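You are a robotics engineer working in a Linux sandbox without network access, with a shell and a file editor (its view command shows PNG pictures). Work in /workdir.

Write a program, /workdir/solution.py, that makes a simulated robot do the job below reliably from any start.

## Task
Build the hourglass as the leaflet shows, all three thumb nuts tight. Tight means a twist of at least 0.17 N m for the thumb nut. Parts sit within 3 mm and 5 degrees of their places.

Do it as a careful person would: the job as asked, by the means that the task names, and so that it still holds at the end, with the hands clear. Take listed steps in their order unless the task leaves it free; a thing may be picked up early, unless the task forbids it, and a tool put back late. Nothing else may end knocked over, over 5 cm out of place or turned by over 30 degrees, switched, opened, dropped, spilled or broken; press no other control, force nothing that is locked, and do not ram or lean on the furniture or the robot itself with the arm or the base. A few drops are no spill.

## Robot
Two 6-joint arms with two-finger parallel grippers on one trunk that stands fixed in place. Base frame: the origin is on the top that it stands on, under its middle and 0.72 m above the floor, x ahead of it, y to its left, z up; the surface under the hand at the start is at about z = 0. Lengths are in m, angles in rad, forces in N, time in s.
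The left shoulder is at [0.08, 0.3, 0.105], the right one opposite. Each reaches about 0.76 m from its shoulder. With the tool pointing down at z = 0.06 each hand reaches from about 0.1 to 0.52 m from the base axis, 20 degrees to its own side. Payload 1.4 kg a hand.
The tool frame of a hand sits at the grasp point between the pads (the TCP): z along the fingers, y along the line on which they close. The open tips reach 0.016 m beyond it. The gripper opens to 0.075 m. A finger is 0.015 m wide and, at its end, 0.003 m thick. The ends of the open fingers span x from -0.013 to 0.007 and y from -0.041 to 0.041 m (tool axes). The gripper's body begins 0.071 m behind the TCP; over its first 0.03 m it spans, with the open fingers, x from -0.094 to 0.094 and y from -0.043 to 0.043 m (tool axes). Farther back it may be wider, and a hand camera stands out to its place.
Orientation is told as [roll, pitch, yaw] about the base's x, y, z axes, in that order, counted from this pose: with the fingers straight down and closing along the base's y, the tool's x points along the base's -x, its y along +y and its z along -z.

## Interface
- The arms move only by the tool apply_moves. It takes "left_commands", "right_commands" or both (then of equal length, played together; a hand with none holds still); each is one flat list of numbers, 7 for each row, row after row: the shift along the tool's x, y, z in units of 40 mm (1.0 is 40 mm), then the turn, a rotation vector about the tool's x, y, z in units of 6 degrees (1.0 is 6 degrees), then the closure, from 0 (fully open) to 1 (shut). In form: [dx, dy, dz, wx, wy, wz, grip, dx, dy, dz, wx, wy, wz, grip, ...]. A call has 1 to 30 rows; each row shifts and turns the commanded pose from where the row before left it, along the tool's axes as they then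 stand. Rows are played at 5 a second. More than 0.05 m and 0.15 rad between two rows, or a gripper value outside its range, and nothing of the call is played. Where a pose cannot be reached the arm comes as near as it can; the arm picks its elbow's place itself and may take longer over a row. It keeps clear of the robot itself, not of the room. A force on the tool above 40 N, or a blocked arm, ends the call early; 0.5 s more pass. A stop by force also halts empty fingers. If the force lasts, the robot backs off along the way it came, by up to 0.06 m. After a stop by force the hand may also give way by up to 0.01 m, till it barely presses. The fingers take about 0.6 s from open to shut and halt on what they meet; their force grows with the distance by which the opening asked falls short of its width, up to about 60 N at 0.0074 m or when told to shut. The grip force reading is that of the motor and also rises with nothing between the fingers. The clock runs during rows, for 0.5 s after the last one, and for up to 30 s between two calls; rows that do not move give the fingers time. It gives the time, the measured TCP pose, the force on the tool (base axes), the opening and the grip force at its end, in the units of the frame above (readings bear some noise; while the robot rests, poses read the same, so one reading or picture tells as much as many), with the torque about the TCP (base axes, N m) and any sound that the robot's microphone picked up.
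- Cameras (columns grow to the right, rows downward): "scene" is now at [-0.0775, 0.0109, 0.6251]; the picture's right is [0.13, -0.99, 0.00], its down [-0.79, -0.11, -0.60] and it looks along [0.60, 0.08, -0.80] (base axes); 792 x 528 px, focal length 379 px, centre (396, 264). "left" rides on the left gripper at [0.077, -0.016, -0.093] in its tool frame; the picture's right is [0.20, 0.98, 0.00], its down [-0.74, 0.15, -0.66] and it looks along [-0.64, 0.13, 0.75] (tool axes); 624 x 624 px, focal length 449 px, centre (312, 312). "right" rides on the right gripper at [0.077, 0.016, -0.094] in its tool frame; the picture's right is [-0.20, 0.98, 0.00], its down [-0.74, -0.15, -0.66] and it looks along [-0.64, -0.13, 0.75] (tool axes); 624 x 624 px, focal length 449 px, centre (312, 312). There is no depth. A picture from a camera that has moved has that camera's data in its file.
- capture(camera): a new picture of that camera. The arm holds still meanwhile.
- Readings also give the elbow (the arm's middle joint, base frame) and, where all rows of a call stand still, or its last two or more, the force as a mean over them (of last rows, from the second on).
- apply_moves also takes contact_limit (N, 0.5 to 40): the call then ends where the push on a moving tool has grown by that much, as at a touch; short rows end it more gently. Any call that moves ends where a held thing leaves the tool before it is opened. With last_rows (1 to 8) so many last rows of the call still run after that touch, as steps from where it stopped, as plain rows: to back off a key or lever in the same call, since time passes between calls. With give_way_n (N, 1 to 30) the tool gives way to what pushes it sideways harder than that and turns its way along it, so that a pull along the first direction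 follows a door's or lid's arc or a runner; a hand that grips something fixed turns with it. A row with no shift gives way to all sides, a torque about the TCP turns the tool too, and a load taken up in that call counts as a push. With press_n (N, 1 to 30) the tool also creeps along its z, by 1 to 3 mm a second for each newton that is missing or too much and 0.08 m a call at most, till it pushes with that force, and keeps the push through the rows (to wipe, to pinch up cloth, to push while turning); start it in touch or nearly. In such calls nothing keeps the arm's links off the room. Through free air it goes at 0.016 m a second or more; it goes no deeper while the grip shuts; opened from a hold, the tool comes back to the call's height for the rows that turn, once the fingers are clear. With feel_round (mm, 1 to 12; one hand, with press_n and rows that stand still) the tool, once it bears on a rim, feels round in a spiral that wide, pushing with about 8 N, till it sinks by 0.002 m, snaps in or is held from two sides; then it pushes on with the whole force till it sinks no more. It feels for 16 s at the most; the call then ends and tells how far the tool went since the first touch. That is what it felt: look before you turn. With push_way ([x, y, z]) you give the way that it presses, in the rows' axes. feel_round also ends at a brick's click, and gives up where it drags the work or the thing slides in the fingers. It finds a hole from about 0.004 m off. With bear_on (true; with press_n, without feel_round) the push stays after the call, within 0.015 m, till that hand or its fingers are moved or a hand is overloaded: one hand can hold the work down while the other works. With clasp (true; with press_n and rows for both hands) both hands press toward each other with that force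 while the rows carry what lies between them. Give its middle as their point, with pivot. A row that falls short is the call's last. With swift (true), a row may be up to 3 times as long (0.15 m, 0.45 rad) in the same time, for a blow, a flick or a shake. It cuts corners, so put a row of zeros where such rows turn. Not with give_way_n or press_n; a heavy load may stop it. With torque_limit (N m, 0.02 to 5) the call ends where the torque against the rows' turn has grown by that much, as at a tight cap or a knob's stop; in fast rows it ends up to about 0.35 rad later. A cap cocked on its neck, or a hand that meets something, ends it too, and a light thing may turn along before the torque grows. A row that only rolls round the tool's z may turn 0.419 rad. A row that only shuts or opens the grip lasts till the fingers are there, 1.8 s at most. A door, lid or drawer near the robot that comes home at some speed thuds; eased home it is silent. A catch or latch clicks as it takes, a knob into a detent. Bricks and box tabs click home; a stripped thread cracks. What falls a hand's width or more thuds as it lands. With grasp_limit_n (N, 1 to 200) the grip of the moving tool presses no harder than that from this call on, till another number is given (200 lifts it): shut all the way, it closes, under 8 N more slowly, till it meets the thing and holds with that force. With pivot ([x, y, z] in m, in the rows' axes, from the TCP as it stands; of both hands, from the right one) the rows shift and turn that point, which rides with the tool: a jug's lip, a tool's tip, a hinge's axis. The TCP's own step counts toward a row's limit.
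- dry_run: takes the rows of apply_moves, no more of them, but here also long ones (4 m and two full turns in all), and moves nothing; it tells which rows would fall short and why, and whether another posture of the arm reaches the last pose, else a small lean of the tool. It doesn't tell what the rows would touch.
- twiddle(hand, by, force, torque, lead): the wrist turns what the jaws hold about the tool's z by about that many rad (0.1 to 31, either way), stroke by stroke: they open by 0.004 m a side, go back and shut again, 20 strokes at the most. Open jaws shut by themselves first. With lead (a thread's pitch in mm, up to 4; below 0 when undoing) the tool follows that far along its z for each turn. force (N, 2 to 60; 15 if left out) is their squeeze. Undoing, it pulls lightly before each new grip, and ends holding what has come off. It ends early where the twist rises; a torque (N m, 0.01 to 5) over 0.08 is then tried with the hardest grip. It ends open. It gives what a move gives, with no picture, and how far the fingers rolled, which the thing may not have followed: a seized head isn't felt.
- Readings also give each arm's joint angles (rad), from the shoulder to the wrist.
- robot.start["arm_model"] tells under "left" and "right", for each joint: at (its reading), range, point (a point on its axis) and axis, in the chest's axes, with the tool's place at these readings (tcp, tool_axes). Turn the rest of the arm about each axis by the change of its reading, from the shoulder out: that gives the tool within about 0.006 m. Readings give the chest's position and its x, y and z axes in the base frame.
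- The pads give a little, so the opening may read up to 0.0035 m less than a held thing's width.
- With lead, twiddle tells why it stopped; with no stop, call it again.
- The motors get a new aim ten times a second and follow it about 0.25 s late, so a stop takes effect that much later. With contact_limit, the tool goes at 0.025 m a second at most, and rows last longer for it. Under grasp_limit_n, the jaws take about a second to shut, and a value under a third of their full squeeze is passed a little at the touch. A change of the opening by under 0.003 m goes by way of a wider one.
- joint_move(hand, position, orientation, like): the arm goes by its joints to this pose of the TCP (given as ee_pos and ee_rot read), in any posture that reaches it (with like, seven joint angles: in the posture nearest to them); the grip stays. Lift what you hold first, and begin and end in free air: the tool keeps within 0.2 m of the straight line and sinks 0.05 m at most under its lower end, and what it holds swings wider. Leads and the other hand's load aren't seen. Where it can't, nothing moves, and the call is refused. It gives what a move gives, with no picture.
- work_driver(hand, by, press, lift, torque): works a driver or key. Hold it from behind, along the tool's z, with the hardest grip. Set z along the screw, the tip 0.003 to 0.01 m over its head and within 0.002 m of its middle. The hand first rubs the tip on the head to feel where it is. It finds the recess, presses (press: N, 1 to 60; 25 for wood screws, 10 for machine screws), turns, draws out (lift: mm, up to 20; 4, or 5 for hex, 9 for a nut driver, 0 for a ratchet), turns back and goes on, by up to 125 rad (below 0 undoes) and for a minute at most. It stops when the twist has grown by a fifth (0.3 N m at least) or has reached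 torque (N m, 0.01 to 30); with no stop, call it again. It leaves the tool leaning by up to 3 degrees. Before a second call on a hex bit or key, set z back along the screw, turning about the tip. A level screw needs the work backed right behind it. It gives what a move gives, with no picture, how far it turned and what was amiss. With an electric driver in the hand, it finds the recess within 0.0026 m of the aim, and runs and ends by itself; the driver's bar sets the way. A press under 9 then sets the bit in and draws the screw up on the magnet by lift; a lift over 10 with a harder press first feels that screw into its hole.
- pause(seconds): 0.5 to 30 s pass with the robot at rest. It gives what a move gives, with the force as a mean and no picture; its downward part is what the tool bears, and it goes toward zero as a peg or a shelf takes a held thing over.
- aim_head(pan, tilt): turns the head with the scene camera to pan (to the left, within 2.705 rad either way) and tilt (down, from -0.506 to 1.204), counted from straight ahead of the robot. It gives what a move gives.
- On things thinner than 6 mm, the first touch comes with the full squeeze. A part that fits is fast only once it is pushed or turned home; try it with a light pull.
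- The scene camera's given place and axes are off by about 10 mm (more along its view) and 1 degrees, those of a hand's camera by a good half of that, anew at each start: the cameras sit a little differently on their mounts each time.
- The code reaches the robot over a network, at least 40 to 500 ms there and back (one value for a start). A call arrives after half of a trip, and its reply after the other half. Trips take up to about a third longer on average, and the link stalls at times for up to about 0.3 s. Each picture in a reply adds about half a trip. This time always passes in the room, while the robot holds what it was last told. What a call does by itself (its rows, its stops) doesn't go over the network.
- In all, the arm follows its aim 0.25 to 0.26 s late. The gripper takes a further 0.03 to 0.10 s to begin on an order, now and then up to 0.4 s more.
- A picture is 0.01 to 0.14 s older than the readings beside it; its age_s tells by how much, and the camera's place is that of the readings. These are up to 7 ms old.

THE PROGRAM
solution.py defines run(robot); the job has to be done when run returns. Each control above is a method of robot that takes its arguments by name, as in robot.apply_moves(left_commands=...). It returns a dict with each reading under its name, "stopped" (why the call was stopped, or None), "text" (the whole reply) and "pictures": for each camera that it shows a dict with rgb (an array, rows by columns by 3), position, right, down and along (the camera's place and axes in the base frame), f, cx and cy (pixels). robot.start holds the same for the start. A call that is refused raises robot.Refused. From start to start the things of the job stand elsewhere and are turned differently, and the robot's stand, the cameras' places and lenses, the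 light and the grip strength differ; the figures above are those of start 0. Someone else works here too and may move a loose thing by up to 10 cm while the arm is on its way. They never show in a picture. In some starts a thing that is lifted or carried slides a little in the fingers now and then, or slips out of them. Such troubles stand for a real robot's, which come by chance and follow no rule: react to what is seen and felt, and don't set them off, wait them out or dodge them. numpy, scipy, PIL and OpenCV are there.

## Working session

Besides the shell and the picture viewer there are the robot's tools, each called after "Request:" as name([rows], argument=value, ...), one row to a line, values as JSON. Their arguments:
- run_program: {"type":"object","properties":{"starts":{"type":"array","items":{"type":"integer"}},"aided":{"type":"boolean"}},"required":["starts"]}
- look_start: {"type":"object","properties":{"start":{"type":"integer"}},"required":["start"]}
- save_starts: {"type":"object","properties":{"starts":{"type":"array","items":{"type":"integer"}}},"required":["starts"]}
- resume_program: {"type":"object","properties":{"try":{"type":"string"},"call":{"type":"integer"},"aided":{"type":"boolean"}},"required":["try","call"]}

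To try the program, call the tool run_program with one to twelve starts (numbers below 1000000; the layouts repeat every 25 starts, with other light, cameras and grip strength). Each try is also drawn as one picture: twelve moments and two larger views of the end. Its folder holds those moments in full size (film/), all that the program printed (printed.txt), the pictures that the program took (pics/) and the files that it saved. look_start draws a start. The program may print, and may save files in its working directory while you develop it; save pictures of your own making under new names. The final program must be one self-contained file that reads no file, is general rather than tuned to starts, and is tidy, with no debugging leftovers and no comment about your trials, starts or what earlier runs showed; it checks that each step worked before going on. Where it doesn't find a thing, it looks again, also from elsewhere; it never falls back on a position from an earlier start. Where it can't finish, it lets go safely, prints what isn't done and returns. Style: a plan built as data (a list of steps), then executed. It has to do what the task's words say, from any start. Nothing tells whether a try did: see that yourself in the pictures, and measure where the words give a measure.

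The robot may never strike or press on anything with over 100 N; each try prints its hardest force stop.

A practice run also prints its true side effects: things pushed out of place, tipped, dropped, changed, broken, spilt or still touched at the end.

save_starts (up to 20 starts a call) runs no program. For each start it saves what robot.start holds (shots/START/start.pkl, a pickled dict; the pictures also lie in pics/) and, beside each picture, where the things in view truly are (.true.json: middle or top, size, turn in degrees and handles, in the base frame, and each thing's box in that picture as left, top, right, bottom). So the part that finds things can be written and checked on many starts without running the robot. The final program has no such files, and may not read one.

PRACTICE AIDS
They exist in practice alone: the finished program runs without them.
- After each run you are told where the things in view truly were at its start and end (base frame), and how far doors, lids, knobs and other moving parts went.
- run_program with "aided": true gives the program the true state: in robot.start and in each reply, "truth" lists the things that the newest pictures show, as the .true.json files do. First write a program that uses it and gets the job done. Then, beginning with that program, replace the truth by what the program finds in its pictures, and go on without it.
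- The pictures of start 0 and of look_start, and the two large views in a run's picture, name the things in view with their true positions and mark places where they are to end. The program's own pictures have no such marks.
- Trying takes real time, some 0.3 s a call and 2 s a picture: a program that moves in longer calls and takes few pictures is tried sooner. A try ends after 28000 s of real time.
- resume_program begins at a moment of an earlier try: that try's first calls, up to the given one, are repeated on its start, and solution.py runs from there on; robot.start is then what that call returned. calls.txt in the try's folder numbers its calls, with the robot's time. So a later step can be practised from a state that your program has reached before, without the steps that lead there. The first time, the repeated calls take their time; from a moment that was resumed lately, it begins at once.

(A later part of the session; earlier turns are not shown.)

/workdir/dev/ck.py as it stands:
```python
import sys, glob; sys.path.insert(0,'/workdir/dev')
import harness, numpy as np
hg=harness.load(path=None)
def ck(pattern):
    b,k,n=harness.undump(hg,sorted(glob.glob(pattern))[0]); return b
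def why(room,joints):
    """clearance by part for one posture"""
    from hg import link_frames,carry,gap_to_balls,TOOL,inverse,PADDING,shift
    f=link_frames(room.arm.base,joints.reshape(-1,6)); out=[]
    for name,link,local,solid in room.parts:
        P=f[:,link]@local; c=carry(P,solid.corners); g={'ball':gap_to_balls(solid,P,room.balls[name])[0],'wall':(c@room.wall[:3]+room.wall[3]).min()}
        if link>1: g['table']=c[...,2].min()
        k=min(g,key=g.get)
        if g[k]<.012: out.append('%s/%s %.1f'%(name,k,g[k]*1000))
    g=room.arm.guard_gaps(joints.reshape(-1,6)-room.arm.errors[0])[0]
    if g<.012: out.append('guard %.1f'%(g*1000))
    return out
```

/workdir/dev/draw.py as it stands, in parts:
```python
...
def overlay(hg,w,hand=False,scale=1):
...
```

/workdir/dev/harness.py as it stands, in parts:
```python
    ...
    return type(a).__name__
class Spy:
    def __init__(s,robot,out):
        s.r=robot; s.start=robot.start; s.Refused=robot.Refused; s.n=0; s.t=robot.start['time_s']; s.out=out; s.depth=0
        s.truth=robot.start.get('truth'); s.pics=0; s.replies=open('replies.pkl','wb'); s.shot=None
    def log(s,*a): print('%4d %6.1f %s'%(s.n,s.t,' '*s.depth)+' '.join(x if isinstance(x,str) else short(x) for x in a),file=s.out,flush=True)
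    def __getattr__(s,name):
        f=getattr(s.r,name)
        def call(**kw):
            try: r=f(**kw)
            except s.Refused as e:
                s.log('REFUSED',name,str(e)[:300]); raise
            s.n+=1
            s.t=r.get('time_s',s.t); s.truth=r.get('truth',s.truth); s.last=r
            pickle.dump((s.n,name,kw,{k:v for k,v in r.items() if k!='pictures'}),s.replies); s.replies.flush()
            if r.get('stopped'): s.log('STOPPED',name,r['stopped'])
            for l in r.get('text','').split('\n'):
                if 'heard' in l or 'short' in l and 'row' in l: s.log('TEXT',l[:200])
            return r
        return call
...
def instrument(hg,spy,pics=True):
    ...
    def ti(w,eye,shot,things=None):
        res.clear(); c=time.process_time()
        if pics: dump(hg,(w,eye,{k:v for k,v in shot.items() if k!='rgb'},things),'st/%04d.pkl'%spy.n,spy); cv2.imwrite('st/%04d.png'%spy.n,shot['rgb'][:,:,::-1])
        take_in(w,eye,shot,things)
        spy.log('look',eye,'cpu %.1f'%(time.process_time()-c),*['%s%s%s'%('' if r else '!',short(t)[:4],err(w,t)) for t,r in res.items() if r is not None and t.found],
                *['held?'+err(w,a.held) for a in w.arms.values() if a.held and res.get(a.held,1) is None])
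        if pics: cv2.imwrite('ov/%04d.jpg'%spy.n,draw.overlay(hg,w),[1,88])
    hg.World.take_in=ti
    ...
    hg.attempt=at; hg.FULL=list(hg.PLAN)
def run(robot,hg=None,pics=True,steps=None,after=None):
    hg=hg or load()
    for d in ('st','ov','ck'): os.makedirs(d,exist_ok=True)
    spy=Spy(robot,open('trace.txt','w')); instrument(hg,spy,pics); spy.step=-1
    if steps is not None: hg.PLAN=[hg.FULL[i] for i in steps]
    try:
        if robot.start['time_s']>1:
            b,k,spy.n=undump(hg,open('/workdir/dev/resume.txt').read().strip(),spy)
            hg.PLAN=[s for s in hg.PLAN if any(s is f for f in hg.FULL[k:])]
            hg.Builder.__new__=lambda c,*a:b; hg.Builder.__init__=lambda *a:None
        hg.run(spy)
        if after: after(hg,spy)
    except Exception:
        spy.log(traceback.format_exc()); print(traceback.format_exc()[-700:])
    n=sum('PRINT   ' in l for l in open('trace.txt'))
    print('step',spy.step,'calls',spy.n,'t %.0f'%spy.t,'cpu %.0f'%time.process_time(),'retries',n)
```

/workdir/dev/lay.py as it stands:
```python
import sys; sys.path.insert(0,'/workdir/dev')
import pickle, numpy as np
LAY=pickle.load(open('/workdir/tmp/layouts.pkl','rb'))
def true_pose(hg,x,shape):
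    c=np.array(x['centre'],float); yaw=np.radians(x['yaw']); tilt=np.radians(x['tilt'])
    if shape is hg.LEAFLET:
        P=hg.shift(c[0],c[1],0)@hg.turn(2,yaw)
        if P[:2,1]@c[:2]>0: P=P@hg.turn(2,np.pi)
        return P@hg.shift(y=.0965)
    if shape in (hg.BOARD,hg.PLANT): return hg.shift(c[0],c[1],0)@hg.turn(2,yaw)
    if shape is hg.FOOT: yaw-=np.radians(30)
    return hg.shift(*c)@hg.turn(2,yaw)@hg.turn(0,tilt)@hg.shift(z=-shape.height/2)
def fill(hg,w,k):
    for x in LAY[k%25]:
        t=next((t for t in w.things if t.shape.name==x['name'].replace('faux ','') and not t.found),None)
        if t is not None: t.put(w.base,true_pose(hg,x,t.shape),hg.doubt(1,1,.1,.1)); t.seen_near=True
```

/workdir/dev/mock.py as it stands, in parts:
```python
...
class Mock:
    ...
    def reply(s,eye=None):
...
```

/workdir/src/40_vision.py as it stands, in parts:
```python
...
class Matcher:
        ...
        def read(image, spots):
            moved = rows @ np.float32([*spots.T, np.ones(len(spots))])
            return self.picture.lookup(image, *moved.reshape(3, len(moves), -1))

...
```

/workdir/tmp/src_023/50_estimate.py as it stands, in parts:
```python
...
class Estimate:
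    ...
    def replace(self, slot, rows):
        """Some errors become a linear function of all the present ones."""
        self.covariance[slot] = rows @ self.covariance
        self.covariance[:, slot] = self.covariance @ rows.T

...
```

```bash
cd /workdir; tail -qn1 runs/024*/printed.txt; for r in runs/024*; do ls $r/st/*.png | wc -l; stat -c %y $r/hg_src.py $r/trace.txt | cut -c12-19; done; ls runs/024_start86 ; tail -qn1 runs/022*/printed.txt 2>/dev/null; sed -n 15,45p dev/mock.py; cat src/85_grasp*
```

```text
step 6 calls 134 t 266 cpu 15 retries 1
step 9 calls 268 t 428 cpu 23 retries 0
step 9 calls 426 t 692 cpu 42 retries 1
step 9 calls 233 t 320 cpu 19 retries 0
32
12:08:52
12:15:26
73
12:08:50
12:22:36
114
12:08:52
12:33:37
59
12:08:51
12:18:29
calls.txt
ck
film
film.png
hg_src.py
ov
pics
printed.txt
replies.pkl
solution.py
st
trace.txt
        st=pickle.load(open('/workdir/shots/%d/start.pkl'%k,'rb')); s.t=0
        s.things=[T(sh,true_pose(hg,x,sh)) for x in LAY[k%25] for sh in set(INVENTORY) if sh.name==x['name'].replace('faux ','')]
        for sh in (BOARD,):
            pass
        s.foot=next(t for t in s.things if t.shape is FOOT); s.arms={}; s.w=World(type('R',(),{'start':st}))
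        for side,a in s.w.arms.items():
            m=s.arms[side]=A(); m.a=a; m.motors=a.motors.copy(); m.cmd=a.tool_at(a.motors); m.bias=rng.normal(size=6)*OFFSET_DOUBT*.8; m.gap=.075; m.held=None; m.loaded=False
            m.cam=nudge(a.mount,rng.normal(size=6)*doubt(4,4,.3,.3)); m.fr=FRICTION*rng.uniform(.7,1.3,6)
        s.cam0=st['pictures']['scene']; s.pan0,s.tilt0=s.pan,s.tilt=st['head pan, tilt']; s.camerr=rng.normal(size=6)*doubt(5,10,.5,.5); s.worst={}
        s.start=s.reply('scene')
    def tool(s,m): return m.a.tool_at(m.motors+m.bias)
    def reply(s,eye=None):
        r={'stopped':None,'time_s':s.t,'text':'','pictures':{}}
        for side,m in s.arms.items():
            P=m.a.tool_at(m.motors); R=(P@inverse(POINT_DOWN))[:3,:3]
            r.update({side+'_ee_pos':P[:3,3].tolist(),side+'_ee_rot':[np.arctan2(R[2,1],R[2,2]),-np.arcsin(R[2,0]),np.arctan2(R[1,0],R[0,0])],side+'_finger_gap':m.gap,
                      side+'_ft_torque':[0,0,.05+getattr(m.held,'tw',0)],side+'_wrist_force':[0,0,0],side+'_joint angles':list(np.insert(m.motors*[-m.a.sign,1,1,1,-m.a.sign,-m.a.sign]+[0,0,0,0,np.pi/2,0],2,0))})
        r['truth']=[{'name':t.shape.name,'centre':(t.pose@shift(z=t.shape.height/2))[:3,3],'yaw':0,'tilt':np.degrees(lean(t.pose))} for t in s.things if t.shape not in SCENERY]
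        if eye:
            if eye=='scene':
                c=s.cam0; P=camera_pose(c['position'],[c['right'],c['down'],c['along']]); H=lambda p,t:shift(-.04,0,.6)@turn(Z,p)@turn(Y,t)
                P=H(s.pan,s.tilt)@inverse(H(s.pan0,s.tilt0))@P; s.eye=P@nudge(np.eye(4),s.camerr); f,W,Hh=379,792,528
            else: m=s.arms[eye]; P=m.a.tool_at(m.motors)@m.a.mount; s.eye=s.tool(m)@m.cam; f,W,Hh=449,624,624; s.hand=m
            r['pictures'][eye]=dict(position=P[:3,3],right=P[:3,0],down=P[:3,1],along=P[:3,2],f=f,cx=W/2,cy=Hh/2,size=(W,Hh))
        return r
    def capture(s,camera): s.t+=.4; return s.reply(camera)
    def aim_head(s,pan,tilt): s.pan,s.tilt=pan,tilt; s.t+=1; return s.reply()
    def joint_move(s,**kw):
        m=s.arms[kw['hand']]; m.cmd=m.a.tool_at(m.motors); return s.reply()
    def dry_run(s,**kw):
        for side,m in s.arms.items():
# ------------------------------------------------------------------ grasps

SPINS = np.arange(0, 360, 10) * DEG
HOVER = 60 * MM
REGRASP = 6.0   # the cost of setting a part down and taking it again
HAND_AXES = np.array([hand_axes(azimuth * DEG, tilt * DEG) @ turn(Z, roll * DEG)
                      for azimuth in range(0, 360, 15) for tilt in (12, 22, 32, 45, 60)
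                      for roll in range(0, 360, 20)])
SHUT_FINGERS = np.array([[x, y * thickness, z] for y in (-1, 1) for back in (0, 1)
                         for z, least, thickness in np.linspace((16, -7, 3), (-12, -28, 7), 12)
                         for x in [least if back else 7]]) * MM


@dataclass
class Grip:
    """A way to hold a part: the tool's pose in the part's frame, and the jaws' settings."""
    tool: np.ndarray
    width: float
    opening: float
    force: float
    penalty: float
    fits: bool = True   # whether it may serve to fit the part, not just to move it about


def pinches(width, opening, force, tilts, tip_heights, asides=(0,)):
    """Grips across an upright part, with the fingertips down to some heights (mm, degrees)."""
    grips = []
    for tilt, (rank, height), aside in itertools.product(tilts, enumerate(tip_heights), asides):
        tool = hand_axes(0, tilt * DEG)
        tool[:3, 3] = -tool[:3, :3] @ PAD + [0, aside * MM, 0]
        tool[2, 3] += height * MM - carry(tool, FINGERTIPS[1].corners)[:, 2].min()
        grips.append(Grip(tool, width * MM, opening * MM, force,
                          0.3 * rank + abs(tilt - 27) / 60))
    return grips


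def clasps(width, opening, force, tilts, height, short, fits=True, skews=(0,)):
    """Grips for a lying part, at a height on its axis, with the pads so far short of the axis."""
    return [Grip(shift(z=height * MM) @ hand_axes(0, tilt * DEG) @ turn(Z, askew * DEG)
                 @ shift(*-PAD - short * MM * UP),
                 width * MM, opening * MM, force, 1.5 + abs(askew) / 12, fits)
            for tilt, askew in itertools.product(tilts, skews)]


def in_view(grips):
    """Lets only such grips fit a part as show the hand's camera the rod below it."""
    depths = np.arange(0, 100, 2) * MM
    for grip in grips:
        rod = carry(inverse(grip.tool @ camera_mount("left")), -np.outer(depths, UP))
        depth = depths[(abs(rod[:, :2]) < 0.67 * rod[:, 2:]).all(1)].max(initial=0)
        grip.fits = depth >= 26 * MM
        grip.penalty += grip.fits * 8 * np.exp(-depth / (20 * MM))
    return grips


GRIPS = {
    CORK: pinches(40, 58, 10, (-30, -22, -15, 0, 12, 20, 27, 34, 40, 45), (2.5,)),
    BULB: (pinches(24, 46, 36, (20, 27, 35, 45, 60, 75), (142,))
           + clasps(56, 70, 32, (30, 45, 60, 75, 90, 105, 120, -45, -60, -75, -90), 123, -3, False)
           + clasps(56, 70, 32, (75, 90, 105, 120, 135, -60, -75, -90), 29, -3, False)
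           + [grip for height in (123, 29) for grip in clasps(
               56, 70, 32, (60, 75, 90, 105, 120, -60, -75, -90, -105), height, -3, False, (-22, 22))]),
    COLLAR: in_view(pinches(19.6, 40, 35, (-15, 0, 12, 20, 27, 34, 42, 55, 65), (13,))
                    + clasps(19.6, 40, 35, (40, 60, 75, 90, 105, 125), 15, 3)),
    COLUMN: in_view(pinches(16, 38, 48, (20, 27, 35, 45, 55), (32, 44, 58))
                    + pinches(16, 38, 48, (27, 45, 60, 75), (75, 95))
                    + clasps(16, 38, 48, (45, 60, 75, 90, 105, 125), 36, 4)
                    + clasps(16, 38, 48, (45, 60, 75, 90, 105, 125), 80, 4)),
    TOP: pinches(53, 72, 45, (12, 17, 22, 27, 33), (3,), (41.5, -41.5)),
    NUT: in_view(pinches(24, 44, 15, (-15, 0, 12, 17, 22, 27, 33, 45, 55), (2,))
                 + clasps(24, 44, 15, (40, 60, 75, 90, 110, -135), 9, 1)),
}
STROKE_STEP = 5 * DEG
STROKE_GRIPS = pinches(24, 40, 20, (12, 17, 22, 27, 33, 45), (3,))


@dataclass
class Seat:
    """Where a part belongs on the foot, and the ways by which it can be brought there."""
    shape: Shape
    pose: np.ndarray
    ways: list              # each a list of shifts from the seat, ending with none
    entry: float            # the height above the seat at which it must be in line
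    slides: bool = False    # whether it may slide down the last stretch by itself
    mate: Shape = None      # the loose part, fitted before, that it must be in line with


@dataclass
class Approach:
    """Postures that lead the hand to a part or a seat."""
    cost: float
    postures: np.ndarray = None
    spin: float = 0.0
    way: np.ndarray = None


@dataclass
class Pick:
    """Which arm takes which part, and how."""
    cost: float
    arm: Arm = None
    part: Thing = None
    grip: Grip = None
    approach: Approach = None


def cheapest(options):
    return min(options, key=lambda option: option.cost)


def stations(corners, step=20 * MM):
    """Points along a broken line."""
    corners = np.array(corners, float)
    return np.vstack([corners[0]] + [np.linspace(a, b, int(norm(b - a) / step) + 2)[1:]
                                     for a, b in zip(corners, corners[1:])])


def posture_costs(room, tools, reserve=0.0):
    """Postures for tool poses, and a cost that is infinite where they can't be taken.

    The reserve is an angle to keep from the joints' limits for what is not known yet.
    """
    joints, spare = room.arm.solve(tools)
    spare = spare - reserve
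    usable = spare > 0.03
    clear = np.zeros(spare.shape)
    if usable.any():
        clear[usable] = room.clearance(joints[usable])
    costs = 8 * np.exp(-np.maximum(clear, 0) / (5 * MM)) + 3 * np.exp(-abs(spare) / 0.1)
    return joints, np.where(usable & (clear > 0.5 * MM), costs, np.inf)


def pick_approaches(world, arm, part, grip):
    """For each spin about the part's axis, the way down to this grip."""
    spins = SPINS
    if abs(part.pose[2, 2]) < 0.9:
        spins = heading(part.pose[2]) + np.r_[-30:31:10, 150:211:10] * DEG
    grasps = part.pose @ turn(Z, spins) @ grip.tool
    summit = max(carry(part.pose, solid.corners)[:, 2].max() for solid in part.shape.solids)
    hover = max(HOVER, summit - grasps[0, 2, 3] + 35 * MM)
    room = Room(world, arm, grip.opening, touched=[part])
    joints, costs = posture_costs(room, shift(z=np.linspace(hover, 0, 5)) @ grasps[:, None])
    costs = costs.max(1) + 6 * abs(grasps[:, 2, 1]) + grip.penalty
    return [Approach(*entry) for entry in zip(costs, joints, spins)]


def seat_approaches(world, arm, part, in_hand, gap, seat, spins, reserve):
    """For each spin about the seat's axis, the best way to bring a held part there."""
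    room = Room(world, arm, gap, (part, in_hand), grazed=world.assembly())
    best = [Approach(np.inf)] * len(spins)
    for rank, way in enumerate(seat.ways):
        way = stations(way, 12 * MM if seat.slides else 20 * MM)
        poses = shift(*way.T) @ (seat.pose @ turn(Z, spins))[:, None]
        joints, costs = posture_costs(room, world.foot.pose @ poses @ inverse(in_hand), reserve)
        costs = np.maximum.accumulate(costs, 1) + 0.2 * (rank > 0)
        threaded = seat.entry - min(22 * MM, 0.6 * part.shape.height)
        may_stop = way[:, 2] < threaded if seat.slides else norm(way) < 1e-9
        costs = np.where(may_stop, costs + way[:, 2] / (25 * MM), np.inf)
        for i, end in enumerate(costs.argmin(1)):
            if costs[i, end] < best[i].cost:
                best[i] = Approach(costs[i, end], joints[i, :end + 1], spins[i], way[:end + 1])
    return best


def seat_spins(shape):
    return np.arange(3) * 120 * DEG if shape is TOP else SPINS


def fitting_costs(world, arm, part, grip, seat):
    """For each spin about the seat's axis, how hard it is to fit a part held by this grip."""
    if not grip.fits:
        return np.full(len(SPINS), np.inf)
    landings = seat_approaches(world, arm, part, inverse(grip.tool), grip.width + 8 * MM, seat,
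                               SPINS, 0.03)
    return np.array([landing.cost for landing in landings])


class Places:
    """Free places on the table, where a part can be set down to be taken in another way."""

    def __init__(self, world, part):
        self.world, self.part, shape = world, part, part.shape
        bench = Solid([[x + aside, y - aside, z] for x, y, _ in world.bench + [world.foot.middle]
                       for z in (-1, 1) for aside in (-0.02, 0.02)])
        spots = np.array(list(itertools.product(np.arange(0, 0.6, 0.02),
                                                np.arange(-0.7, 0.7, 0.02), [0])))
        reach = np.min([norm(spots - arm.base) for arm in world.arms.values()], 0)
        spots = spots[(bench.distance(spots) < 0.02) & (reach > 0.2) & (reach < 0.5)]
        balls = np.vstack([HEAD_POLE] + [balls_of(thing.shape, thing.pose)
                                         for thing in world.found() if thing is not part])
        room = (norm(spots[:, None, :2] - balls[:, :2]) - balls[:, 3]).min(1) - shape.radius
        chosen = []
        for i in np.argsort(-room):
            if room[i] > 25 * MM and (norm(spots[chosen] - spots[i]) > 0.07).all():
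                chosen.append(i)
        rests = [np.eye(4)]
        if shape not in (CORK, TOP):
            rests += [shift(z=shape.radius) @ turn(Z, yaw) @ turn(Y, np.pi / 2)
                      @ shift(z=-shape.height / 2) for yaw in np.arange(0, 360, 30) * DEG]
        places = [(shift(*spots[i]) @ rest, 3 * np.exp(-room[i] / 0.05) + lean(rest))
                  for i, rest in itertools.product(chosen[:16], rests)]
        if part.taken_from is not None and lean(part.taken_from) < 5 * DEG:
            places.append((part.taken_from, 3.0))
        self.poses = np.reshape([pose @ turn(Z, SPINS[::2]) for pose, _ in places],
                                (-1, len(SPINS) // 2, 4, 4))
        self.penalties = np.array([penalty for _, penalty in places])

    def reaching(self, arm, in_hand, gap):
        """For each place and spin, the cost of holding the part there."""
        room = Room(self.world, arm, gap, (self.part, in_hand), touched=[self.part])
        tools = self.poses @ inverse(in_hand)
        level = abs(tools[..., 2, 1]) < 0.25
        costs = np.full(level.shape, np.inf)
        costs[level] = posture_costs(room, shift(z=[0, HOVER]) @ tools[level][:, None])[1].max(1)
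        return costs + self.penalties[:, None]

    def onward(self, seat):
        """What it costs to get the part to the seat from each (arm, grip), and from each place."""
        holds = list(itertools.product(self.world.arms.values(), GRIPS[seat.shape]))
        table = np.array([self.reaching(arm, inverse(grip.tool), grip.opening).min(1) + grip.penalty
                          for arm, grip in holds])
        from_holds = direct = np.array([fitting_costs(self.world, arm, self.part, grip, seat).min()
                                        for arm, grip in holds])
        for _ in range(3):
            from_places = (table + from_holds[:, None]).min(0) + REGRASP
            from_holds = np.minimum(direct, (table + from_places).min(1, initial=np.inf))
        return from_holds, from_places


def choose_pick(world, parts, seat, by_table=False):
    """The pick that serves best for both taking and fitting, maybe by way of the table."""
    best = Pick(np.inf)
    onward = Places(world, parts[0]).onward(seat)[0] if by_table else None
    for i, (arm, grip) in enumerate(itertools.product(world.arms.values(), GRIPS[seat.shape])):
        picks = [(part, pick) for part in parts if norm(part.middle - arm.base) < 0.8
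                 and (grip.fits or by_table)
                 for pick in pick_approaches(world, arm, part, grip) if pick.cost < best.cost]
        if not picks:
            continue
        costs = onward[[i]] if by_table else fitting_costs(world, arm, picks[0][0], grip, seat)
        for part, pick in picks:
            fitting = costs
            if seat.shape is TOP and not by_table:
                fitting = costs[abs(wrap(SPINS - pick.spin, 120 * DEG)) < 5 * DEG]
            best = cheapest([best, Pick(pick.cost + fitting.min(), arm, part, grip, pick)])
    return best


def pushes(world, arm, ring, start, goal):
    """The best way for the shut fingertips to push a ring over the foot.

    Gives the cost, and the tool's pose when it touches the ring at the start.
    """
    way = unit((goal - start) * [1, 1, 0])
    tips = carry(HAND_AXES, SHUT_FINGERS)
    heights = tips[..., 2] - tips[..., 2].min(1, keepdims=True)
    ahead = tips @ way
    low = np.where(heights < 7.5 * MM, ahead, -1)
    weights = np.exp((low - low.max(1, keepdims=True)) / (0.7 * MM))[..., None]
    front = (weights * tips).sum(1) / weights.sum(1)
    tools = HAND_AXES.copy()
    tools[:, :3, 3] = start - CORK.radius * way - front
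    tools[:, 2, 3] = FOOT_HEIGHT + 2 * MM - tips[..., 2].min(1)
    tools = tools[np.where(heights < 14 * MM, ahead, -1).max(1) < low.max(1) + MM]
    steps = np.outer([-8 * MM, norm((goal - start)[:2])], way)
    joints, costs = posture_costs(Room(world, arm, 0.0, touched=[ring], grazed=[world.foot]),
                                  shift(*steps.T) @ tools[:, None])
    costs = costs.max(1) - 2 * np.exp(-norm((joints[:, 0] - arm.joints) * LEVERS) / 0.05)
    return costs.min(), tools[costs.argmin()]


def choose_press(world, top):
    """The arm and the tool's pose for pressing the top's higher side with the shut fingertips."""
    high = heading(-top.pose[:3, 2])
    spots = (top.pose @ shift(z=TOP.height))[:3, 3] + np.array(
        [turn(Z, high + aside)[:3, 0] for aside in (0, -0.6, 0.6)]) * 32 * MM
    tips = carry(HAND_AXES, SHUT_FINGERS)
    lowest = tips[range(len(tips)), tips[..., 2].argmin(1)]
    tools = np.tile(HAND_AXES, (len(spots), 1, 1))
    tools[:, :3, 3] = (spots[:, None] - lowest).reshape(-1, 3)
    options = []
    for arm in world.arms.values():
        room = Room(world, arm, 0.0, touched=[top], grazed=world.all_of(CORK) + [world.bulb])
        costs = posture_costs(room, shift(z=np.array([25 * MM, 0])) @ tools[:, None])[1].max(1)
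        costs += 4 * lean(tools @ POINT_DOWN)
        options.append((costs.min(), arm, tools[costs.argmin()]))
    cost, arm, tool = min(options, key=lambda option: option[0])
    if np.isinf(cost):
        raise Trouble("the fingers can't get at the marble top")
    return arm, tool


def choose_stroke(world, nut):
    """The arm, the grip and the spins, from first to last, that turn a nut farthest clockwise."""
    best, most = None, 15 * DEG
    for arm, grip in itertools.product(world.arms.values(), STROKE_GRIPS):
        room = Room(world, arm, grip.opening, touched=[nut], grazed=[world.top])
        spins = heading(nut.middle - arm.base) + np.arange(18, -19, -1) * STROKE_STEP
        tools = shift(*nut.pose[:3, 3]) @ turn(Z, spins) @ grip.tool
        costs = posture_costs(room, shift(z=np.array([0, 12 * MM])) @ tools[:, None], 0.02)[1]
        free = costs.max(1) < 4.5
        for fits, run in itertools.groupby(range(len(spins)), free.item):
            run = spins[list(run)]
            if fits and run[0] - run[-1] - 4 * grip.penalty ** 2 > most:
                best, most = (arm, grip, run), run[0] - run[-1] - 4 * grip.penalty ** 2
    if best is None:
        raise Trouble("the hand has no room to turn the thumb nut")
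    return best


def from_above(shape, x, y, z, entry, slides=False, mate=None):
    """A seat that is reached straight down from over the rods."""
    way = [(0, 0, ROD_TOP + 14 * MM - z), (0, 0, 0)]
    return Seat(shape, shift(x, y, z), [way], entry, slides, mate)


def between_rods(shape, z, entry, mate=None):
    """A seat in the foot's recess, reached from above or through a gap between the rods."""
    seat = from_above(shape, 0, 0, z, entry, mate=mate)
    low = entry + 14 * MM
    seat.ways += [[(*-2 * rod, low), (0, 0, low), (0, 0, 0)] for rod in RODS]
    return seat


def in_gap(rod):
    """A place for a cork ring on the foot, in the gap opposite a rod."""
    ways = [[(*-out * rod, up * MM), (0, 0, 12 * MM), (0, 0, 0)]
            for out, up in ((0.6, 30), (0.8, 14), (0, 55))]
    return Seat(CORK, shift(*-1.08 * rod, FOOT_HEIGHT), ways, 0.0)


def on_rod(shape, rod, z):
    return from_above(shape, *RODS[rod], z, ROD_TOP - z, shape is not NUT)
```

```bash
cd /workdir; python3 - <<'E'
s=open('dev/mock.py').read()
s=s.replace("        s.start=s.reply('scene')\n","        hands={e:s.reply(e)['pictures'][e] for e in ('left','right')}; s.start=s.reply('scene'); s.start['pictures'].update(hands)\n")
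open('dev/mock.py','w').write(s)
s=open('dev/harness.py').read()
s=s.replace("        if pics: cv2.imwrite('ov/%04d.jpg'%spy.n,draw.overlay(hg,w),[1,88])","        if pics: cv2.imwrite('ov/%04d.jpg'%spy.n,draw.overlay(hg,w),[1,80])")
s=s.replace("            s.n+=1\n","            s.n+=1\n            if time.time()>s.until: raise TimeoutError('real time cap')\n")
s=s.replace("class Spy:\n","class Spy:\n    until=1e99\n")
s=s.replace("def run(robot,hg=None,pics=True,steps=None,after=None):","def run(robot,hg=None,pics=True,steps=None,after=None,minutes=1e6):\n    Spy.until=time.time()+60*minutes")
open('dev/harness.py','w').write(s)
E
cat dev/mocks.sh; (timeout 500 python3 dev/mock.py 6 "list(range(18))" 2>&1 | tail -3) & (timeout 500 python3 dev/mock.py 7 "list(range(18))" 2>&1 | tail -3); wait; for k in 6 7; do grep PRINT tmp/mock/$k/trace.txt | cut -c1-150 | head; done
```

```text
#!/bin/bash
cd /workdir; printf "%s\n" "$@" | xargs -P2 -I{} sh -c 'python3 dev/mock.py {} > tmp/mock_{}.txt 2>&1; echo {} $(cat tmp/mock_{}.txt | cut -c1-150) touch $(grep -c "MOCK touch" tmp/mock/{}/trace.txt)'
Stopped: a cork ring is nowhere to be seen. Not done: put the other cork ring on the bulb; put a collar on rod 1; put a collar on rod 2; put a collar on rod 3; 
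step 4 calls 407 t 677 cpu 40 retries 3
Stopped: no brass collar can be taken as it lies. Not done: put a collar on rod 3; put a column on rod 1; put a column on rod 2; put a column on rod 3; put the 
step 7 calls 316 t 459 cpu 48 retries 3
 257  417.7 PRINT   a cork ring is nowhere to be seen; trying again
 301  494.0 PRINT   a cork ring is nowhere to be seen; trying again
 351  583.8 PRINT   a cork ring is nowhere to be seen; trying again
 403  667.7 PRINT Stopped: a cork ring is nowhere to be seen. Not done: put the other cork ring on the bulb; put a collar on rod 1; put a collar on ro
 282  411.2 PRINT   no brass collar can be taken as it lies; trying again
 292  423.8 PRINT   no brass collar can be taken as it lies; trying again
 302  437.4 PRINT   no brass collar can be taken as it lies; trying again
 312  450.0 PRINT Stopped: no brass collar can be taken as it lies. Not done: put a collar on rod 3; put a column on rod 1; put a column on rod 2; put
```

```bash
cd /workdir; cat dev/lay.py | head -30; cat dev/whypick.py; python3 - <<'E'
import sys; sys.path.insert(0,'/workdir/dev')
from lay import LAY
import numpy as np
for k in (6,7,8):
    print(k)
    for x in LAY[k]: print('  ',x['name'],np.round(x['centre'],3),x['yaw'],x['tilt'])
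E
cat src/80_room* src/30_kin*
```

```text
import sys; sys.path.insert(0,'/workdir/dev')
import pickle, numpy as np
LAY=pickle.load(open('/workdir/tmp/layouts.pkl','rb'))
def true_pose(hg,x,shape):
    c=np.array(x['centre'],float); yaw=np.radians(x['yaw']); tilt=np.radians(x['tilt'])
    if shape is hg.LEAFLET:
        P=hg.shift(c[0],c[1],0)@hg.turn(2,yaw)
        if P[:2,1]@c[:2]>0: P=P@hg.turn(2,np.pi)
        return P@hg.shift(y=.0965)
    if shape in (hg.BOARD,hg.PLANT): return hg.shift(c[0],c[1],0)@hg.turn(2,yaw)
    if shape is hg.FOOT: yaw-=np.radians(30)
    return hg.shift(*c)@hg.turn(2,yaw)@hg.turn(0,tilt)@hg.shift(z=-shape.height/2)
def fill(hg,w,k):
    for x in LAY[k%25]:
        t=next((t for t in w.things if t.shape.name==x['name'].replace('faux ','') and not t.found),None)
        if t is not None: t.put(w.base,true_pose(hg,x,t.shape),hg.doubt(1,1,.1,.1)); t.seen_near=True
import sys; sys.path.insert(0,'/workdir/dev')
from ck import *
from hg import *
b=ck(sys.argv[1]); w=b.world; shape=getattr(hg,sys.argv[2]); part=w.loose(shape)[0]
print(part.middle,part.pose[:3,2],[(t.shape.name[-6:],t.middle[:2].round(3)) for t in w.found() if t is not part and norm(t.middle-part.middle)<.2])
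out=[]
for arm in w.arms.values():
    if norm(part.middle-arm.base)>.8: continue
    for gi,grip in enumerate(GRIPS[shape]):
        spins=SPINS if abs(part.pose[2,2])>.9 else heading(part.pose[2])+np.r_[0,20,-20,180,160,200]*DEG
        room=Room(w,arm,grip.opening,touched=[part])
        G=part.pose@turn(Z,spins)@grip.tool; J,sp=arm.solve(shift(z=[0,.06])@G[:,None]); c=room.clearance(J)
        for i in range(len(G)):
            if G[i,2,2]<0: out.append((min(c[i].min()*1000,sp[i].min()*100-3),arm.side,gi,'h %.0f'%(grip.tool[2,3]*1000),G[i,:3,2].round(2),'spare %.2f'%sp[i].min(),J[i],room))
for o in sorted(out,key=lambda o:-o[0])[:7]: print('%.1f'%o[0],*o[1:6],o[6][0].round(2),why(o[7],o[6][0]),why(o[7],o[6][1]))
6
   marble foot [0.351 0.192 0.092] -42.0 0
   glass bulb [0.602 0.408 0.076] -60.0 0
   cork ring [0.45  0.368 0.006] -99.0 0
   marble top [ 0.196 -0.111  0.006] 126.0 0
   brass collar [0.212 0.251 0.013] 125.0 0
   walnut column [0.537 0.339 0.067] -135.0 0
   brass collar [0.422 0.046 0.013] -116.0 0
   walnut column [0.495 0.297 0.067] -135.0 0
   brass collar [0.12  0.151 0.013] 88.0 0
   walnut column [0.452 0.255 0.067] -136.0 0
   thumb nut [0.283 0.337 0.009] -97.0 0
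   thumb nut [0.278 0.007 0.009] -48.0 0
   thumb nut [0.132 0.251 0.009] -85.0 0
   parts board [0.523 0.269 0.012] -135.0 0
   leaflet [ 0.551 -0.041  0.133] -134.0 0
   faux plant [0.669 0.492 0.105] -135.0 0
7
   marble foot [ 0.299 -0.064  0.092] -85.0 0
   glass bulb [0.381 0.39  0.027] 155.0 90
   cork ring [0.291 0.056 0.006] 11.0 0
   cork ring [0.144 0.009 0.006] 118.0 0
   marble top [ 0.354 -0.367  0.006] 92.0 0
   brass collar [ 0.324 -0.177  0.013] 154.0 0
   walnut column [0.298 0.281 0.067] -123.0 0
   brass collar [ 0.413 -0.097  0.013] 134.0 0
   walnut column [0.266 0.23  0.067] -123.0 0
   brass collar [ 0.022 -0.184  0.013] -32.0 0
   walnut column [0.233 0.18  0.067] -123.0 0
   thumb nut [ 0.151 -0.137  0.009] -146.0 0
   thumb nut [ 0.198 -0.066  0.009] -92.0 0
   thumb nut [ 0.125 -0.082  0.009] -157.0 0
   parts board [0.299 0.209 0.012] -123.0 0
   faux plant [0.275 0.421 0.105] -90.0 0
8
   marble foot [0.455 0.172 0.092] -146.0 0
   glass bulb [0.816 0.199 0.027] 31.0 90
   cork ring [0.431 0.367 0.006] -123.0 0
   marble top [ 0.296 -0.047  0.006] -149.0 0
   brass collar [0.608 0.139 0.013] -154.0 0
   walnut column [0.693 0.375 0.067] -151.0 0
   brass collar [0.416 0.018 0.013] -72.0 0
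   walnut column [0.641 0.346 0.067] -151.0 0
   brass collar [0.336 0.258 0.013] 179.0 0
   walnut column [0.588 0.317 0.067] -151.0 0
   thumb nut [0.21  0.226 0.009] -85.0 0
   thumb nut [0.169 0.045 0.009] -24.0 0
   thumb nut [0.258 0.187 0.009] 3.0 0
   parts board [0.66  0.311 0.012] -151.0 0
   leaflet [ 0.632 -0.024  0.133] -135.0 0
   faux plant [0.775 0.527 0.105] -135.0 0
   cork ring [0.423 0.51  0.006] -168.0 0
# -------------------------------------------------------------------- room

AMPLE = 50 * MM
PADDING = {"link": 6 * MM, "palm": 0.0, "camera": 5 * MM, "finger": 0.0, "tip": 0.0}
HEAD_POLE = np.array([[0, 0, 0.02, 0.055], [-0.04, 0, 0.62, 0.08]]
                     + [[-0.03, 0, z, 0.045] for z in np.arange(0.08, 0.58, 0.04)])


def balls_of(shape, pose, padding=0.0):
    return np.c_[carry(pose, shape.balls[:, :3]), shape.balls[:, 3] + padding]


def gap_to_balls(body, poses, balls):
    """For each pose of a solid or a load, how far it is from the nearest ball."""
    gaps = np.full(len(poses), AMPLE)
    centres = carry(poses, body.centre[None])[:, 0]
    reach = body.radius + AMPLE + balls[:, 3]
    near = ((balls[:, :3] + reach[:, None] > centres.min(0))
            & (balls[:, :3] - reach[:, None] < centres.max(0))).all(1)
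    balls, reach = balls[near], reach[near]
    squares = (dot(centres, centres)[:, None] - 2 * centres @ balls[:, :3].T
               + dot(balls[:, :3], balls[:, :3]))
    i, j = np.nonzero(squares < reach ** 2)
    local = np.einsum("ki,kij->kj", balls[j, :3] - poses[i, :3, 3], poses[i, :3, :3])
    np.minimum.at(gaps, i, body.distance(local) - balls[j, 3])
    return gaps


class Room:
    """The room about one arm.

    The load is a (thing, pose in the tool) that the hand carries. The fingers may
    come up to the touched things; the fingertips and the load to the grazed ones.
    Only such a hand, or a straddling one, may have things between its open fingers;
    the other arm is taken to be parked meanwhile.
    """

    def __init__(self, world, arm, gap, load=None, touched=(), grazed=(), straddling=False):
        self.arm, self.wall = arm, world.wall()
        self.landing = bool(touched or grazed)
        self.parts = arm.body(gap)
        if load is not None:
            self.parts += [("load", TOOL, load[1], solid) for solid in load[0].shape.solids]
        elif not (straddling or self.landing) and gap > MM:
            between_fingers = Solid.box((-0.02, 0.007), (-gap / 2, gap / 2), (-0.07, 0.012))
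            self.parts.append(("tip", TOOL, np.eye(4), between_fingers))
        fixed = [HEAD_POLE] + [other.balls(parked=self.landing)
                               for other in world.arms.values() if other is not arm]
        fixed += [balls_of(thing.shape, thing.missed_at) for thing in world.things
                  if not thing.found and thing.missed_at is not None]
        things = {thing: balls_of(thing.shape, thing.pose, world.padding(thing))
                  for thing in world.found() if load is None or thing is not load[0]}
        spared = {"finger": touched, "tip": [*touched, *grazed], "load": grazed}
        self.balls = {name: np.vstack(fixed + [balls for thing, balls in things.items()
                                               if thing not in spared.get(name, ())])
                      for name in [*PADDING, "load"]}

    def clearance(self, joints):
        """For each posture, the least distance to anything; below 0 where it collides."""
        frames = link_frames(self.arm.base, joints.reshape(-1, 6))
        wrist_out = dot(frames[:, 4, :3, 3] - self.arm.base, frames[:, 0, :3, 0])
        least = np.minimum(self.arm.guard_gaps(joints.reshape(-1, 6) - self.arm.errors[0]),
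                           np.minimum(AMPLE, wrist_out - 40 * MM))
        for posture in self.arm.barred:
            least = np.minimum(least, sweep(posture, joints.reshape(-1, 6)) - 25 * MM)
        for name, link, local, solid in self.parts:
            poses = frames[:, link] @ local
            corners = carry(poses, solid.corners)
            gaps = [gap_to_balls(solid, poses, self.balls[name]),
                    (corners @ self.wall[:3] + self.wall[3]).min(1)]
            if link > 1:
                grazing = self.landing and name in ("tip", "load")
                gaps.append(corners[..., 2].min(1) + 12 * MM * grazing)
            least = np.minimum(least, np.min(gaps, 0) - PADDING.get(name, 0.0))
        return least.reshape(joints.shape[:-1])

    def route(self, start, goal):
        """Postures from the start to the goal, by way of raised postures where that is safer."""
        ends = np.array([start, goal])
        floors = self.clearance(ends) - 1.5 * MM
        costs = {}

        def cost(corners):
            total = 0.0
            for a, b in zip(corners, corners[1:]):
                key = (a.tobytes(), b.tobytes())
                if key not in costs:
                    postures = between(a, b, 12 * MM)
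                    clear = self.clearance(postures)
                    risk = 1 + 40 * np.exp(-np.maximum(clear, 0) / (10 * MM))
                    floor = (floors + 0.07 * sweep(ends, postures[:, None])).min(1)
                    passable = (clear > np.minimum(floor, 5 * MM)).all()
                    costs[key] = risk.mean() * sweep(a, b) if passable else np.inf
                total += costs[key]
                if total >= best_cost:
                    break
            return total

        def raised(joints, angle):
            return np.clip(joints - [0, angle, 0, 0, 0, 0], LOWEST + 0.05, HIGHEST - 0.05)

        lifts = sorted(itertools.product((0, 0.2, 0.45, 0.8), repeat=2), key=sum)
        best, best_cost = None, np.inf
        dice = np.random.default_rng(0)
        for i, lift in zip(range(200), itertools.cycle(lifts)):
            vias = [raised(start, lift[0]), raised(goal, lift[1])]
            if i >= len(lifts):
                if best is not None and (i > 60 or best_cost < 0.3 + 4 * sweep(start, goal)):
                    break
                vias.insert(1, raised(sum(vias) / 2 + 0.35 * dice.standard_normal(6), 0.2))
            corners = [start, *vias, goal]
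            total = cost(corners)
            if total < best_cost:
                best, best_cost = corners, total
        if best is None:
            raise Trouble("there is no free way for the arm")
        return np.vstack([between(a, b, 12 * MM) for a, b in zip(best, best[1:]) if (a != b).any()]
                         or [goal])


LEVERS = np.array([0.42, 0.42, 0.4, 0.25, 0.2, 0.13])


def sweep(start, goal):
    """About how far the hand moves between two postures."""
    return norm((goal - start) * LEVERS)


def between(start, goal, step):
    count = int(sweep(start, goal) / step) + 1
    return np.linspace(start, goal, count + 1)[1:]
# -------------------------------------------------------------- kinematics
# Joints: base turn, shoulder, elbow, wrist pitch, wrist yaw, roll.

SHOULDER, UPPER_ARM, FOREARM, BEND = (0.02, 0.0, 0.105), 0.264, 0.2522, 0.2402
WRIST, HAND, CRANK = 0.074, 0.1663, 0.044
CHAIN = [(shift(), Z), (shift(*SHOULDER), Y), (shift(z=UPPER_ARM) @ turn(Y, -BEND), Y),
         (shift(z=FOREARM) @ turn(Y, BEND), Y), (shift(z=WRIST), X), (shift(), Z)]
TOOL = len(CHAIN)
LOWEST = np.array([-2.55, -1.536, BEND + 0.1, -1.536, -1.536, -2.059])
HIGHEST = np.array([2.55, 2.059, 3.054, 1.536, 1.536, 2.059])
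POINT_DOWN = turn(Y, np.pi)
FULL_GAP = 75 * MM
PAD = np.array([0.5 * MM, 0, 9 * MM])   # the spot of the fingertips that bears on a part


def link_frames(base, joints):
    """The frames of the six links and of the tool."""
    frame, frames = shift(*base), []
    for i, (offset, axis) in enumerate(CHAIN):
        frame = frame @ offset @ turn(axis, joints[..., i])
        frames.append(frame)
    return np.stack(frames + [frame @ shift(CRANK, 0, HAND)], -3)


def joint_twists(base, joints):
    """One column for each joint: its motion as a twist about the base's origin."""
    frames = link_frames(base, joints)
    axes = np.array([frames[i, :3, axis] for i, (_, axis) in enumerate(CHAIN)])
    return np.vstack([cross(frames[:TOOL, :3, 3], axes).T, axes.T])


def solve_joints(base, tools):
    """The joints for tool poses, and how far the arm is from its full stretch."""
    wrist = (tools @ shift(-CRANK, 0, -HAND))[..., :3, 3] - base
    azimuth = heading(wrist)
    along = (turn(Z, -azimuth) @ tools)[..., :3, 2]
    pitch = np.arctan2(along[..., 0], along[..., 2]) % (2 * np.pi)
    yaw = -np.arcsin(np.clip(along[..., 1], -1, 1))
    out = norm(wrist[..., :2]) - SHOULDER[0] - WRIST * np.sin(pitch)
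    up = wrist[..., 2] - SHOULDER[2] - WRIST * np.cos(pitch)
    cosine = (out ** 2 + up ** 2 - UPPER_ARM ** 2 - FOREARM ** 2) / (2 * UPPER_ARM * FOREARM)
    fold = np.arccos(np.clip(cosine, -1, 1))
    shoulder = np.arctan2(out, up) - np.arctan2(FOREARM * np.sin(fold),
                                                UPPER_ARM + FOREARM * np.cos(fold))
    rest = turn(X, -yaw) @ turn(Y, -pitch) @ turn(Z, -azimuth) @ tools
    joints = np.stack([azimuth, shoulder, fold + BEND, pitch - shoulder - fold - BEND, yaw,
                       heading(rest[..., :3, 0])], -1)
    return joints, 2 * (0.992 - cosine)


def hand_axes(azimuth, tilt):
    """Fingers leaning toward the azimuth; the camera is below for a positive tilt."""
    return turn(Z, azimuth) @ turn(Y, -np.asarray(tilt)) @ POINT_DOWN


def finger(sections, side):
    """A stretch of a finger from (z, least x, thickness) sections in mm."""
    return Solid([[x * MM, side * y * MM, z * MM] for z, least, thickness in sections
                  for x in (least, 7) for y in (0, thickness)])


FINGERTIPS = {side: finger([(16, -7, 3), (-12, -28, 7)], side) for side in (1, -1)}
FINGER_ROOTS = {side: finger([(-12, -28, 7), (-56, -90, 25), (-70, -94, 25)], side)
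                for side in (1, -1)}
PALM = Solid.box((-0.094, 0.028), (-0.043, 0.043), (-0.1, -0.07))
MOTOR = Solid.prism([(0.03, -0.2), (0.03, -0.1)], (-CRANK, 0))
LINKS = [(1, Solid.box((-0.035, 0.035), (-0.045, 0.045), (-0.03, UPPER_ARM + 0.03))),
         (2, Solid.box((-0.075, 0.03), (-0.035, 0.035), (-0.02, FOREARM + 0.02))),
         (3, Solid.box((-0.095, 0.03), (-0.033, 0.033), (-0.03, WRIST + 0.033)))]
CAMERA_STALK = Solid([[x + dx, y, z + dz] for x, z in ((-0.015, -0.125), (0.085, -0.112))
                      for y in (-0.014, 0.014) for dx, dz in ((0, -0.007), (0, 0.007))])
```

Request:
look_start(start=7)

```text
time_s: 0.0
left_ee_pos: [0.3981, 0.2945, 0.1307]
left_ee_rot: [-0.011, 0.004, 0.005]
left_wrist_force: [0.0, 0.4, 0.6]
left_ft_torque: [0.01, 0.01, 0.0]
left_finger_gap: 0.075
left_gripper_force: 0.1
left_joint angles: [0.009, 0.438, 0.0, 1.265, 1.44, 1.56, 0.014]
left_elbow: [0.1936, 0.2948, 0.3445]
right_ee_pos: [0.3975, -0.2934, 0.1251]
right_ee_rot: [0.014, 0.005, -0.005]
right_wrist_force: [-0.6, -0.1, -0.1]
right_ft_torque: [0.01, -0.03, 0.0]
right_finger_gap: 0.0755
right_gripper_force: 0.1
right_joint angles: [0.01, 0.435, 0.0, 1.293, 1.417, 1.557, 0.016]
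right_elbow: [0.1914, -0.2989, 0.3444]
chest position: [-0.0002, 0.0, 0.1051]
chest axes: [[1.0, 0.0, 0.0], [0.0, 1.0, 0.0], [0.0, 0.0, 1.0]]
head pan, tilt: [0.066, 1.091]
pictures: runs/025_start7/pics/000_scene.png, runs/025_start7/pics/000_right.png, runs/025_start7/pics/000_left.png
```

View /workdir/runs/025_start7/pics/000_scene.png

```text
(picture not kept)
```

```bash
cd /workdir; cat dev/ck.py; ls tmp/mock/7/ck | tail -3; python3 dev/whypick.py $(ls tmp/mock/7/ck/* | tail -1) COLLAR; python3 - <<'E'
import sys; sys.path.insert(0,'/workdir/dev')
from lay import LAY
import numpy as np
for k in range(25):
    L=LAY[k]; n={}
    for x in L: n[x['name']]=n.get(x['name'],0)+1
    near=[(x['name'][-4:],np.round(x['centre'][:2],2).tolist(),round(min(np.hypot(x['centre'][0]-.06,x['centre'][1]-s*.3) for s in (1,-1)),2)) for x in L if x['name'] not in('leaflet','faux plant','parts board') and not .17<min(np.hypot(x['centre'][0]-.06,x['centre'][1]-s*.3) for s in (1,-1))<.6]
    print(k,len(L),near)
E
```

```text
import sys, glob; sys.path.insert(0,'/workdir/dev')
import harness, numpy as np
hg=harness.load(path=None)
def ck(pattern):
    b,k,n=harness.undump(hg,sorted(glob.glob(pattern))[0]); return b
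def why(room,joints):
    """clearance by part for one posture"""
    from hg import link_frames,carry,gap_to_balls,TOOL,inverse,PADDING,shift
    f=link_frames(room.arm.base,joints.reshape(-1,6)); out=[]
    for name,link,local,solid in room.parts:
        P=f[:,link]@local; c=carry(P,solid.corners); g={'ball':gap_to_balls(solid,P,room.balls[name])[0],'wall':(c@room.wall[:3]+room.wall[3]).min()}
        if link>1: g['table']=c[...,2].min()
        k=min(g,key=g.get)
        if g[k]<.012: out.append('%s/%s %.1f'%(name,k,g[k]*1000))
    g=room.arm.guard_gaps(joints.reshape(-1,6)-room.arm.errors[0])[0]
    if g<.012: out.append('guard %.1f'%(g*1000))
    return out
0284_7.pkl
0294_7.pkl
0304_7.pkl
[ 0.022 -0.184  0.013] [ 0. -0.  1.] [('mb nut', array([ 0.151, -0.137])), ('mb nut', array([ 0.125, -0.082]))]
-8.0 left 9 h 25 [-0.22 -0.6  -0.77] spare 0.95 [-1.6   0.44  1.8   0.23  0.21  0.25] ['link/ball 2.2', 'link/ball 4.2', 'camera/ball -2.9', 'tip/table 7.8', 'tip/table 7.8', 'guard -8.0'] ['link/ball 2.2', 'link/ball 7.2', 'guard 10.2']
-9.3 right 1 h 29 [-0.  0. -1.] spare 0.24 [ 2.12 -0.42  2.54  1.02 -0.   -0.67] ['guard -9.3'] ['guard 3.5']
-9.6 right 0 h 30 [ 0.22 -0.13 -0.97] spare 0.17 [ 2.19 -0.11  2.4   1.09  0.11 -0.41] ['guard -9.6'] ['guard 8.5']
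-9.8 left 7 h 28 [-0.28 -0.77 -0.57] spare 0.95 [-1.56  0.35  2.09 -0.23  0.29  0.21] ['link/ball 11.9', 'camera/ball -4.0', 'camera/ball 6.5', 'guard -9.8'] ['link/ball 11.9', 'camera/ball 11.3']
-9.9 left 6 h 30 [-0.23 -0.63 -0.74] spare 0.96 [-1.59  0.42  1.82  0.19  0.22  0.25] ['link/ball 3.1', 'link/ball 5.1', 'camera/ball -2.7', 'guard -9.9'] ['link/ball 3.1', 'link/ball 5.8']
-10.6 left 5 h 30 [-0.19 -0.53 -0.83] spare 0.86 [-1.61  0.51  1.63  0.43  0.17  0.26] ['link/ball -2.1', 'palm/ball 6.1', 'camera/ball 10.5', 'finger/ball 3.4', 'guard -10.6'] ['link/ball -2.1', 'palm/ball 7.6', 'finger/ball 0.7']
-11.0 right 1 h 29 [-0.  0. -1.] spare 0.25 [ 2.08 -0.39  2.53  1.01 -0.   -0.54] ['guard -11.0'] ['guard 4.3']
0 16 [('ring', [0.16, 0.25], np.float64(0.11))]
1 15 [('llar', [0.22, 0.26], np.float64(0.16)), (' nut', [0.08, 0.15], np.float64(0.15))]
2 16 [('bulb', [0.74, 0.26], np.float64(0.69))]
3 16 []
4 16 [(' top', [0.11, -0.16], np.float64(0.15))]
5 16 [('llar', [0.19, 0.24], np.float64(0.14))]
6 16 [('llar', [0.21, 0.25], np.float64(0.16)), ('llar', [0.12, 0.15], np.float64(0.16)), (' nut', [0.13, 0.25], np.float64(0.09))]
7 16 [('llar', [0.02, -0.18], np.float64(0.12))]
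8 17 [('bulb', [0.82, 0.2], np.float64(0.76)), ('lumn', [0.69, 0.38], np.float64(0.64)), (' nut', [0.21, 0.23], np.float64(0.17))]
9 15 [(' nut', [0.21, 0.29], np.float64(0.15))]
10 16 [('llar', [0.19, 0.2], np.float64(0.16))]
11 16 []
12 16 [('lumn', [0.67, 0.39], np.float64(0.61)), (' nut', [0.19, 0.2], np.float64(0.16))]
13 15 [('llar', [0.13, 0.2], np.float64(0.12))]
14 16 [('lumn', [0.7, 0.38], np.float64(0.64))]
15 16 []
16 16 []
17 15 [('bulb', [0.7, 0.17], np.float64(0.65))]
18 16 []
19 15 []
20 16 [('bulb', [0.7, 0.28], np.float64(0.64)), ('llar', [0.19, 0.23], np.float64(0.15))]
21 16 [('ring', [0.17, 0.26], np.float64(0.12))]
22 16 []
23 16 [('lumn', [0.68, 0.37], np.float64(0.62))]
24 16 []
```

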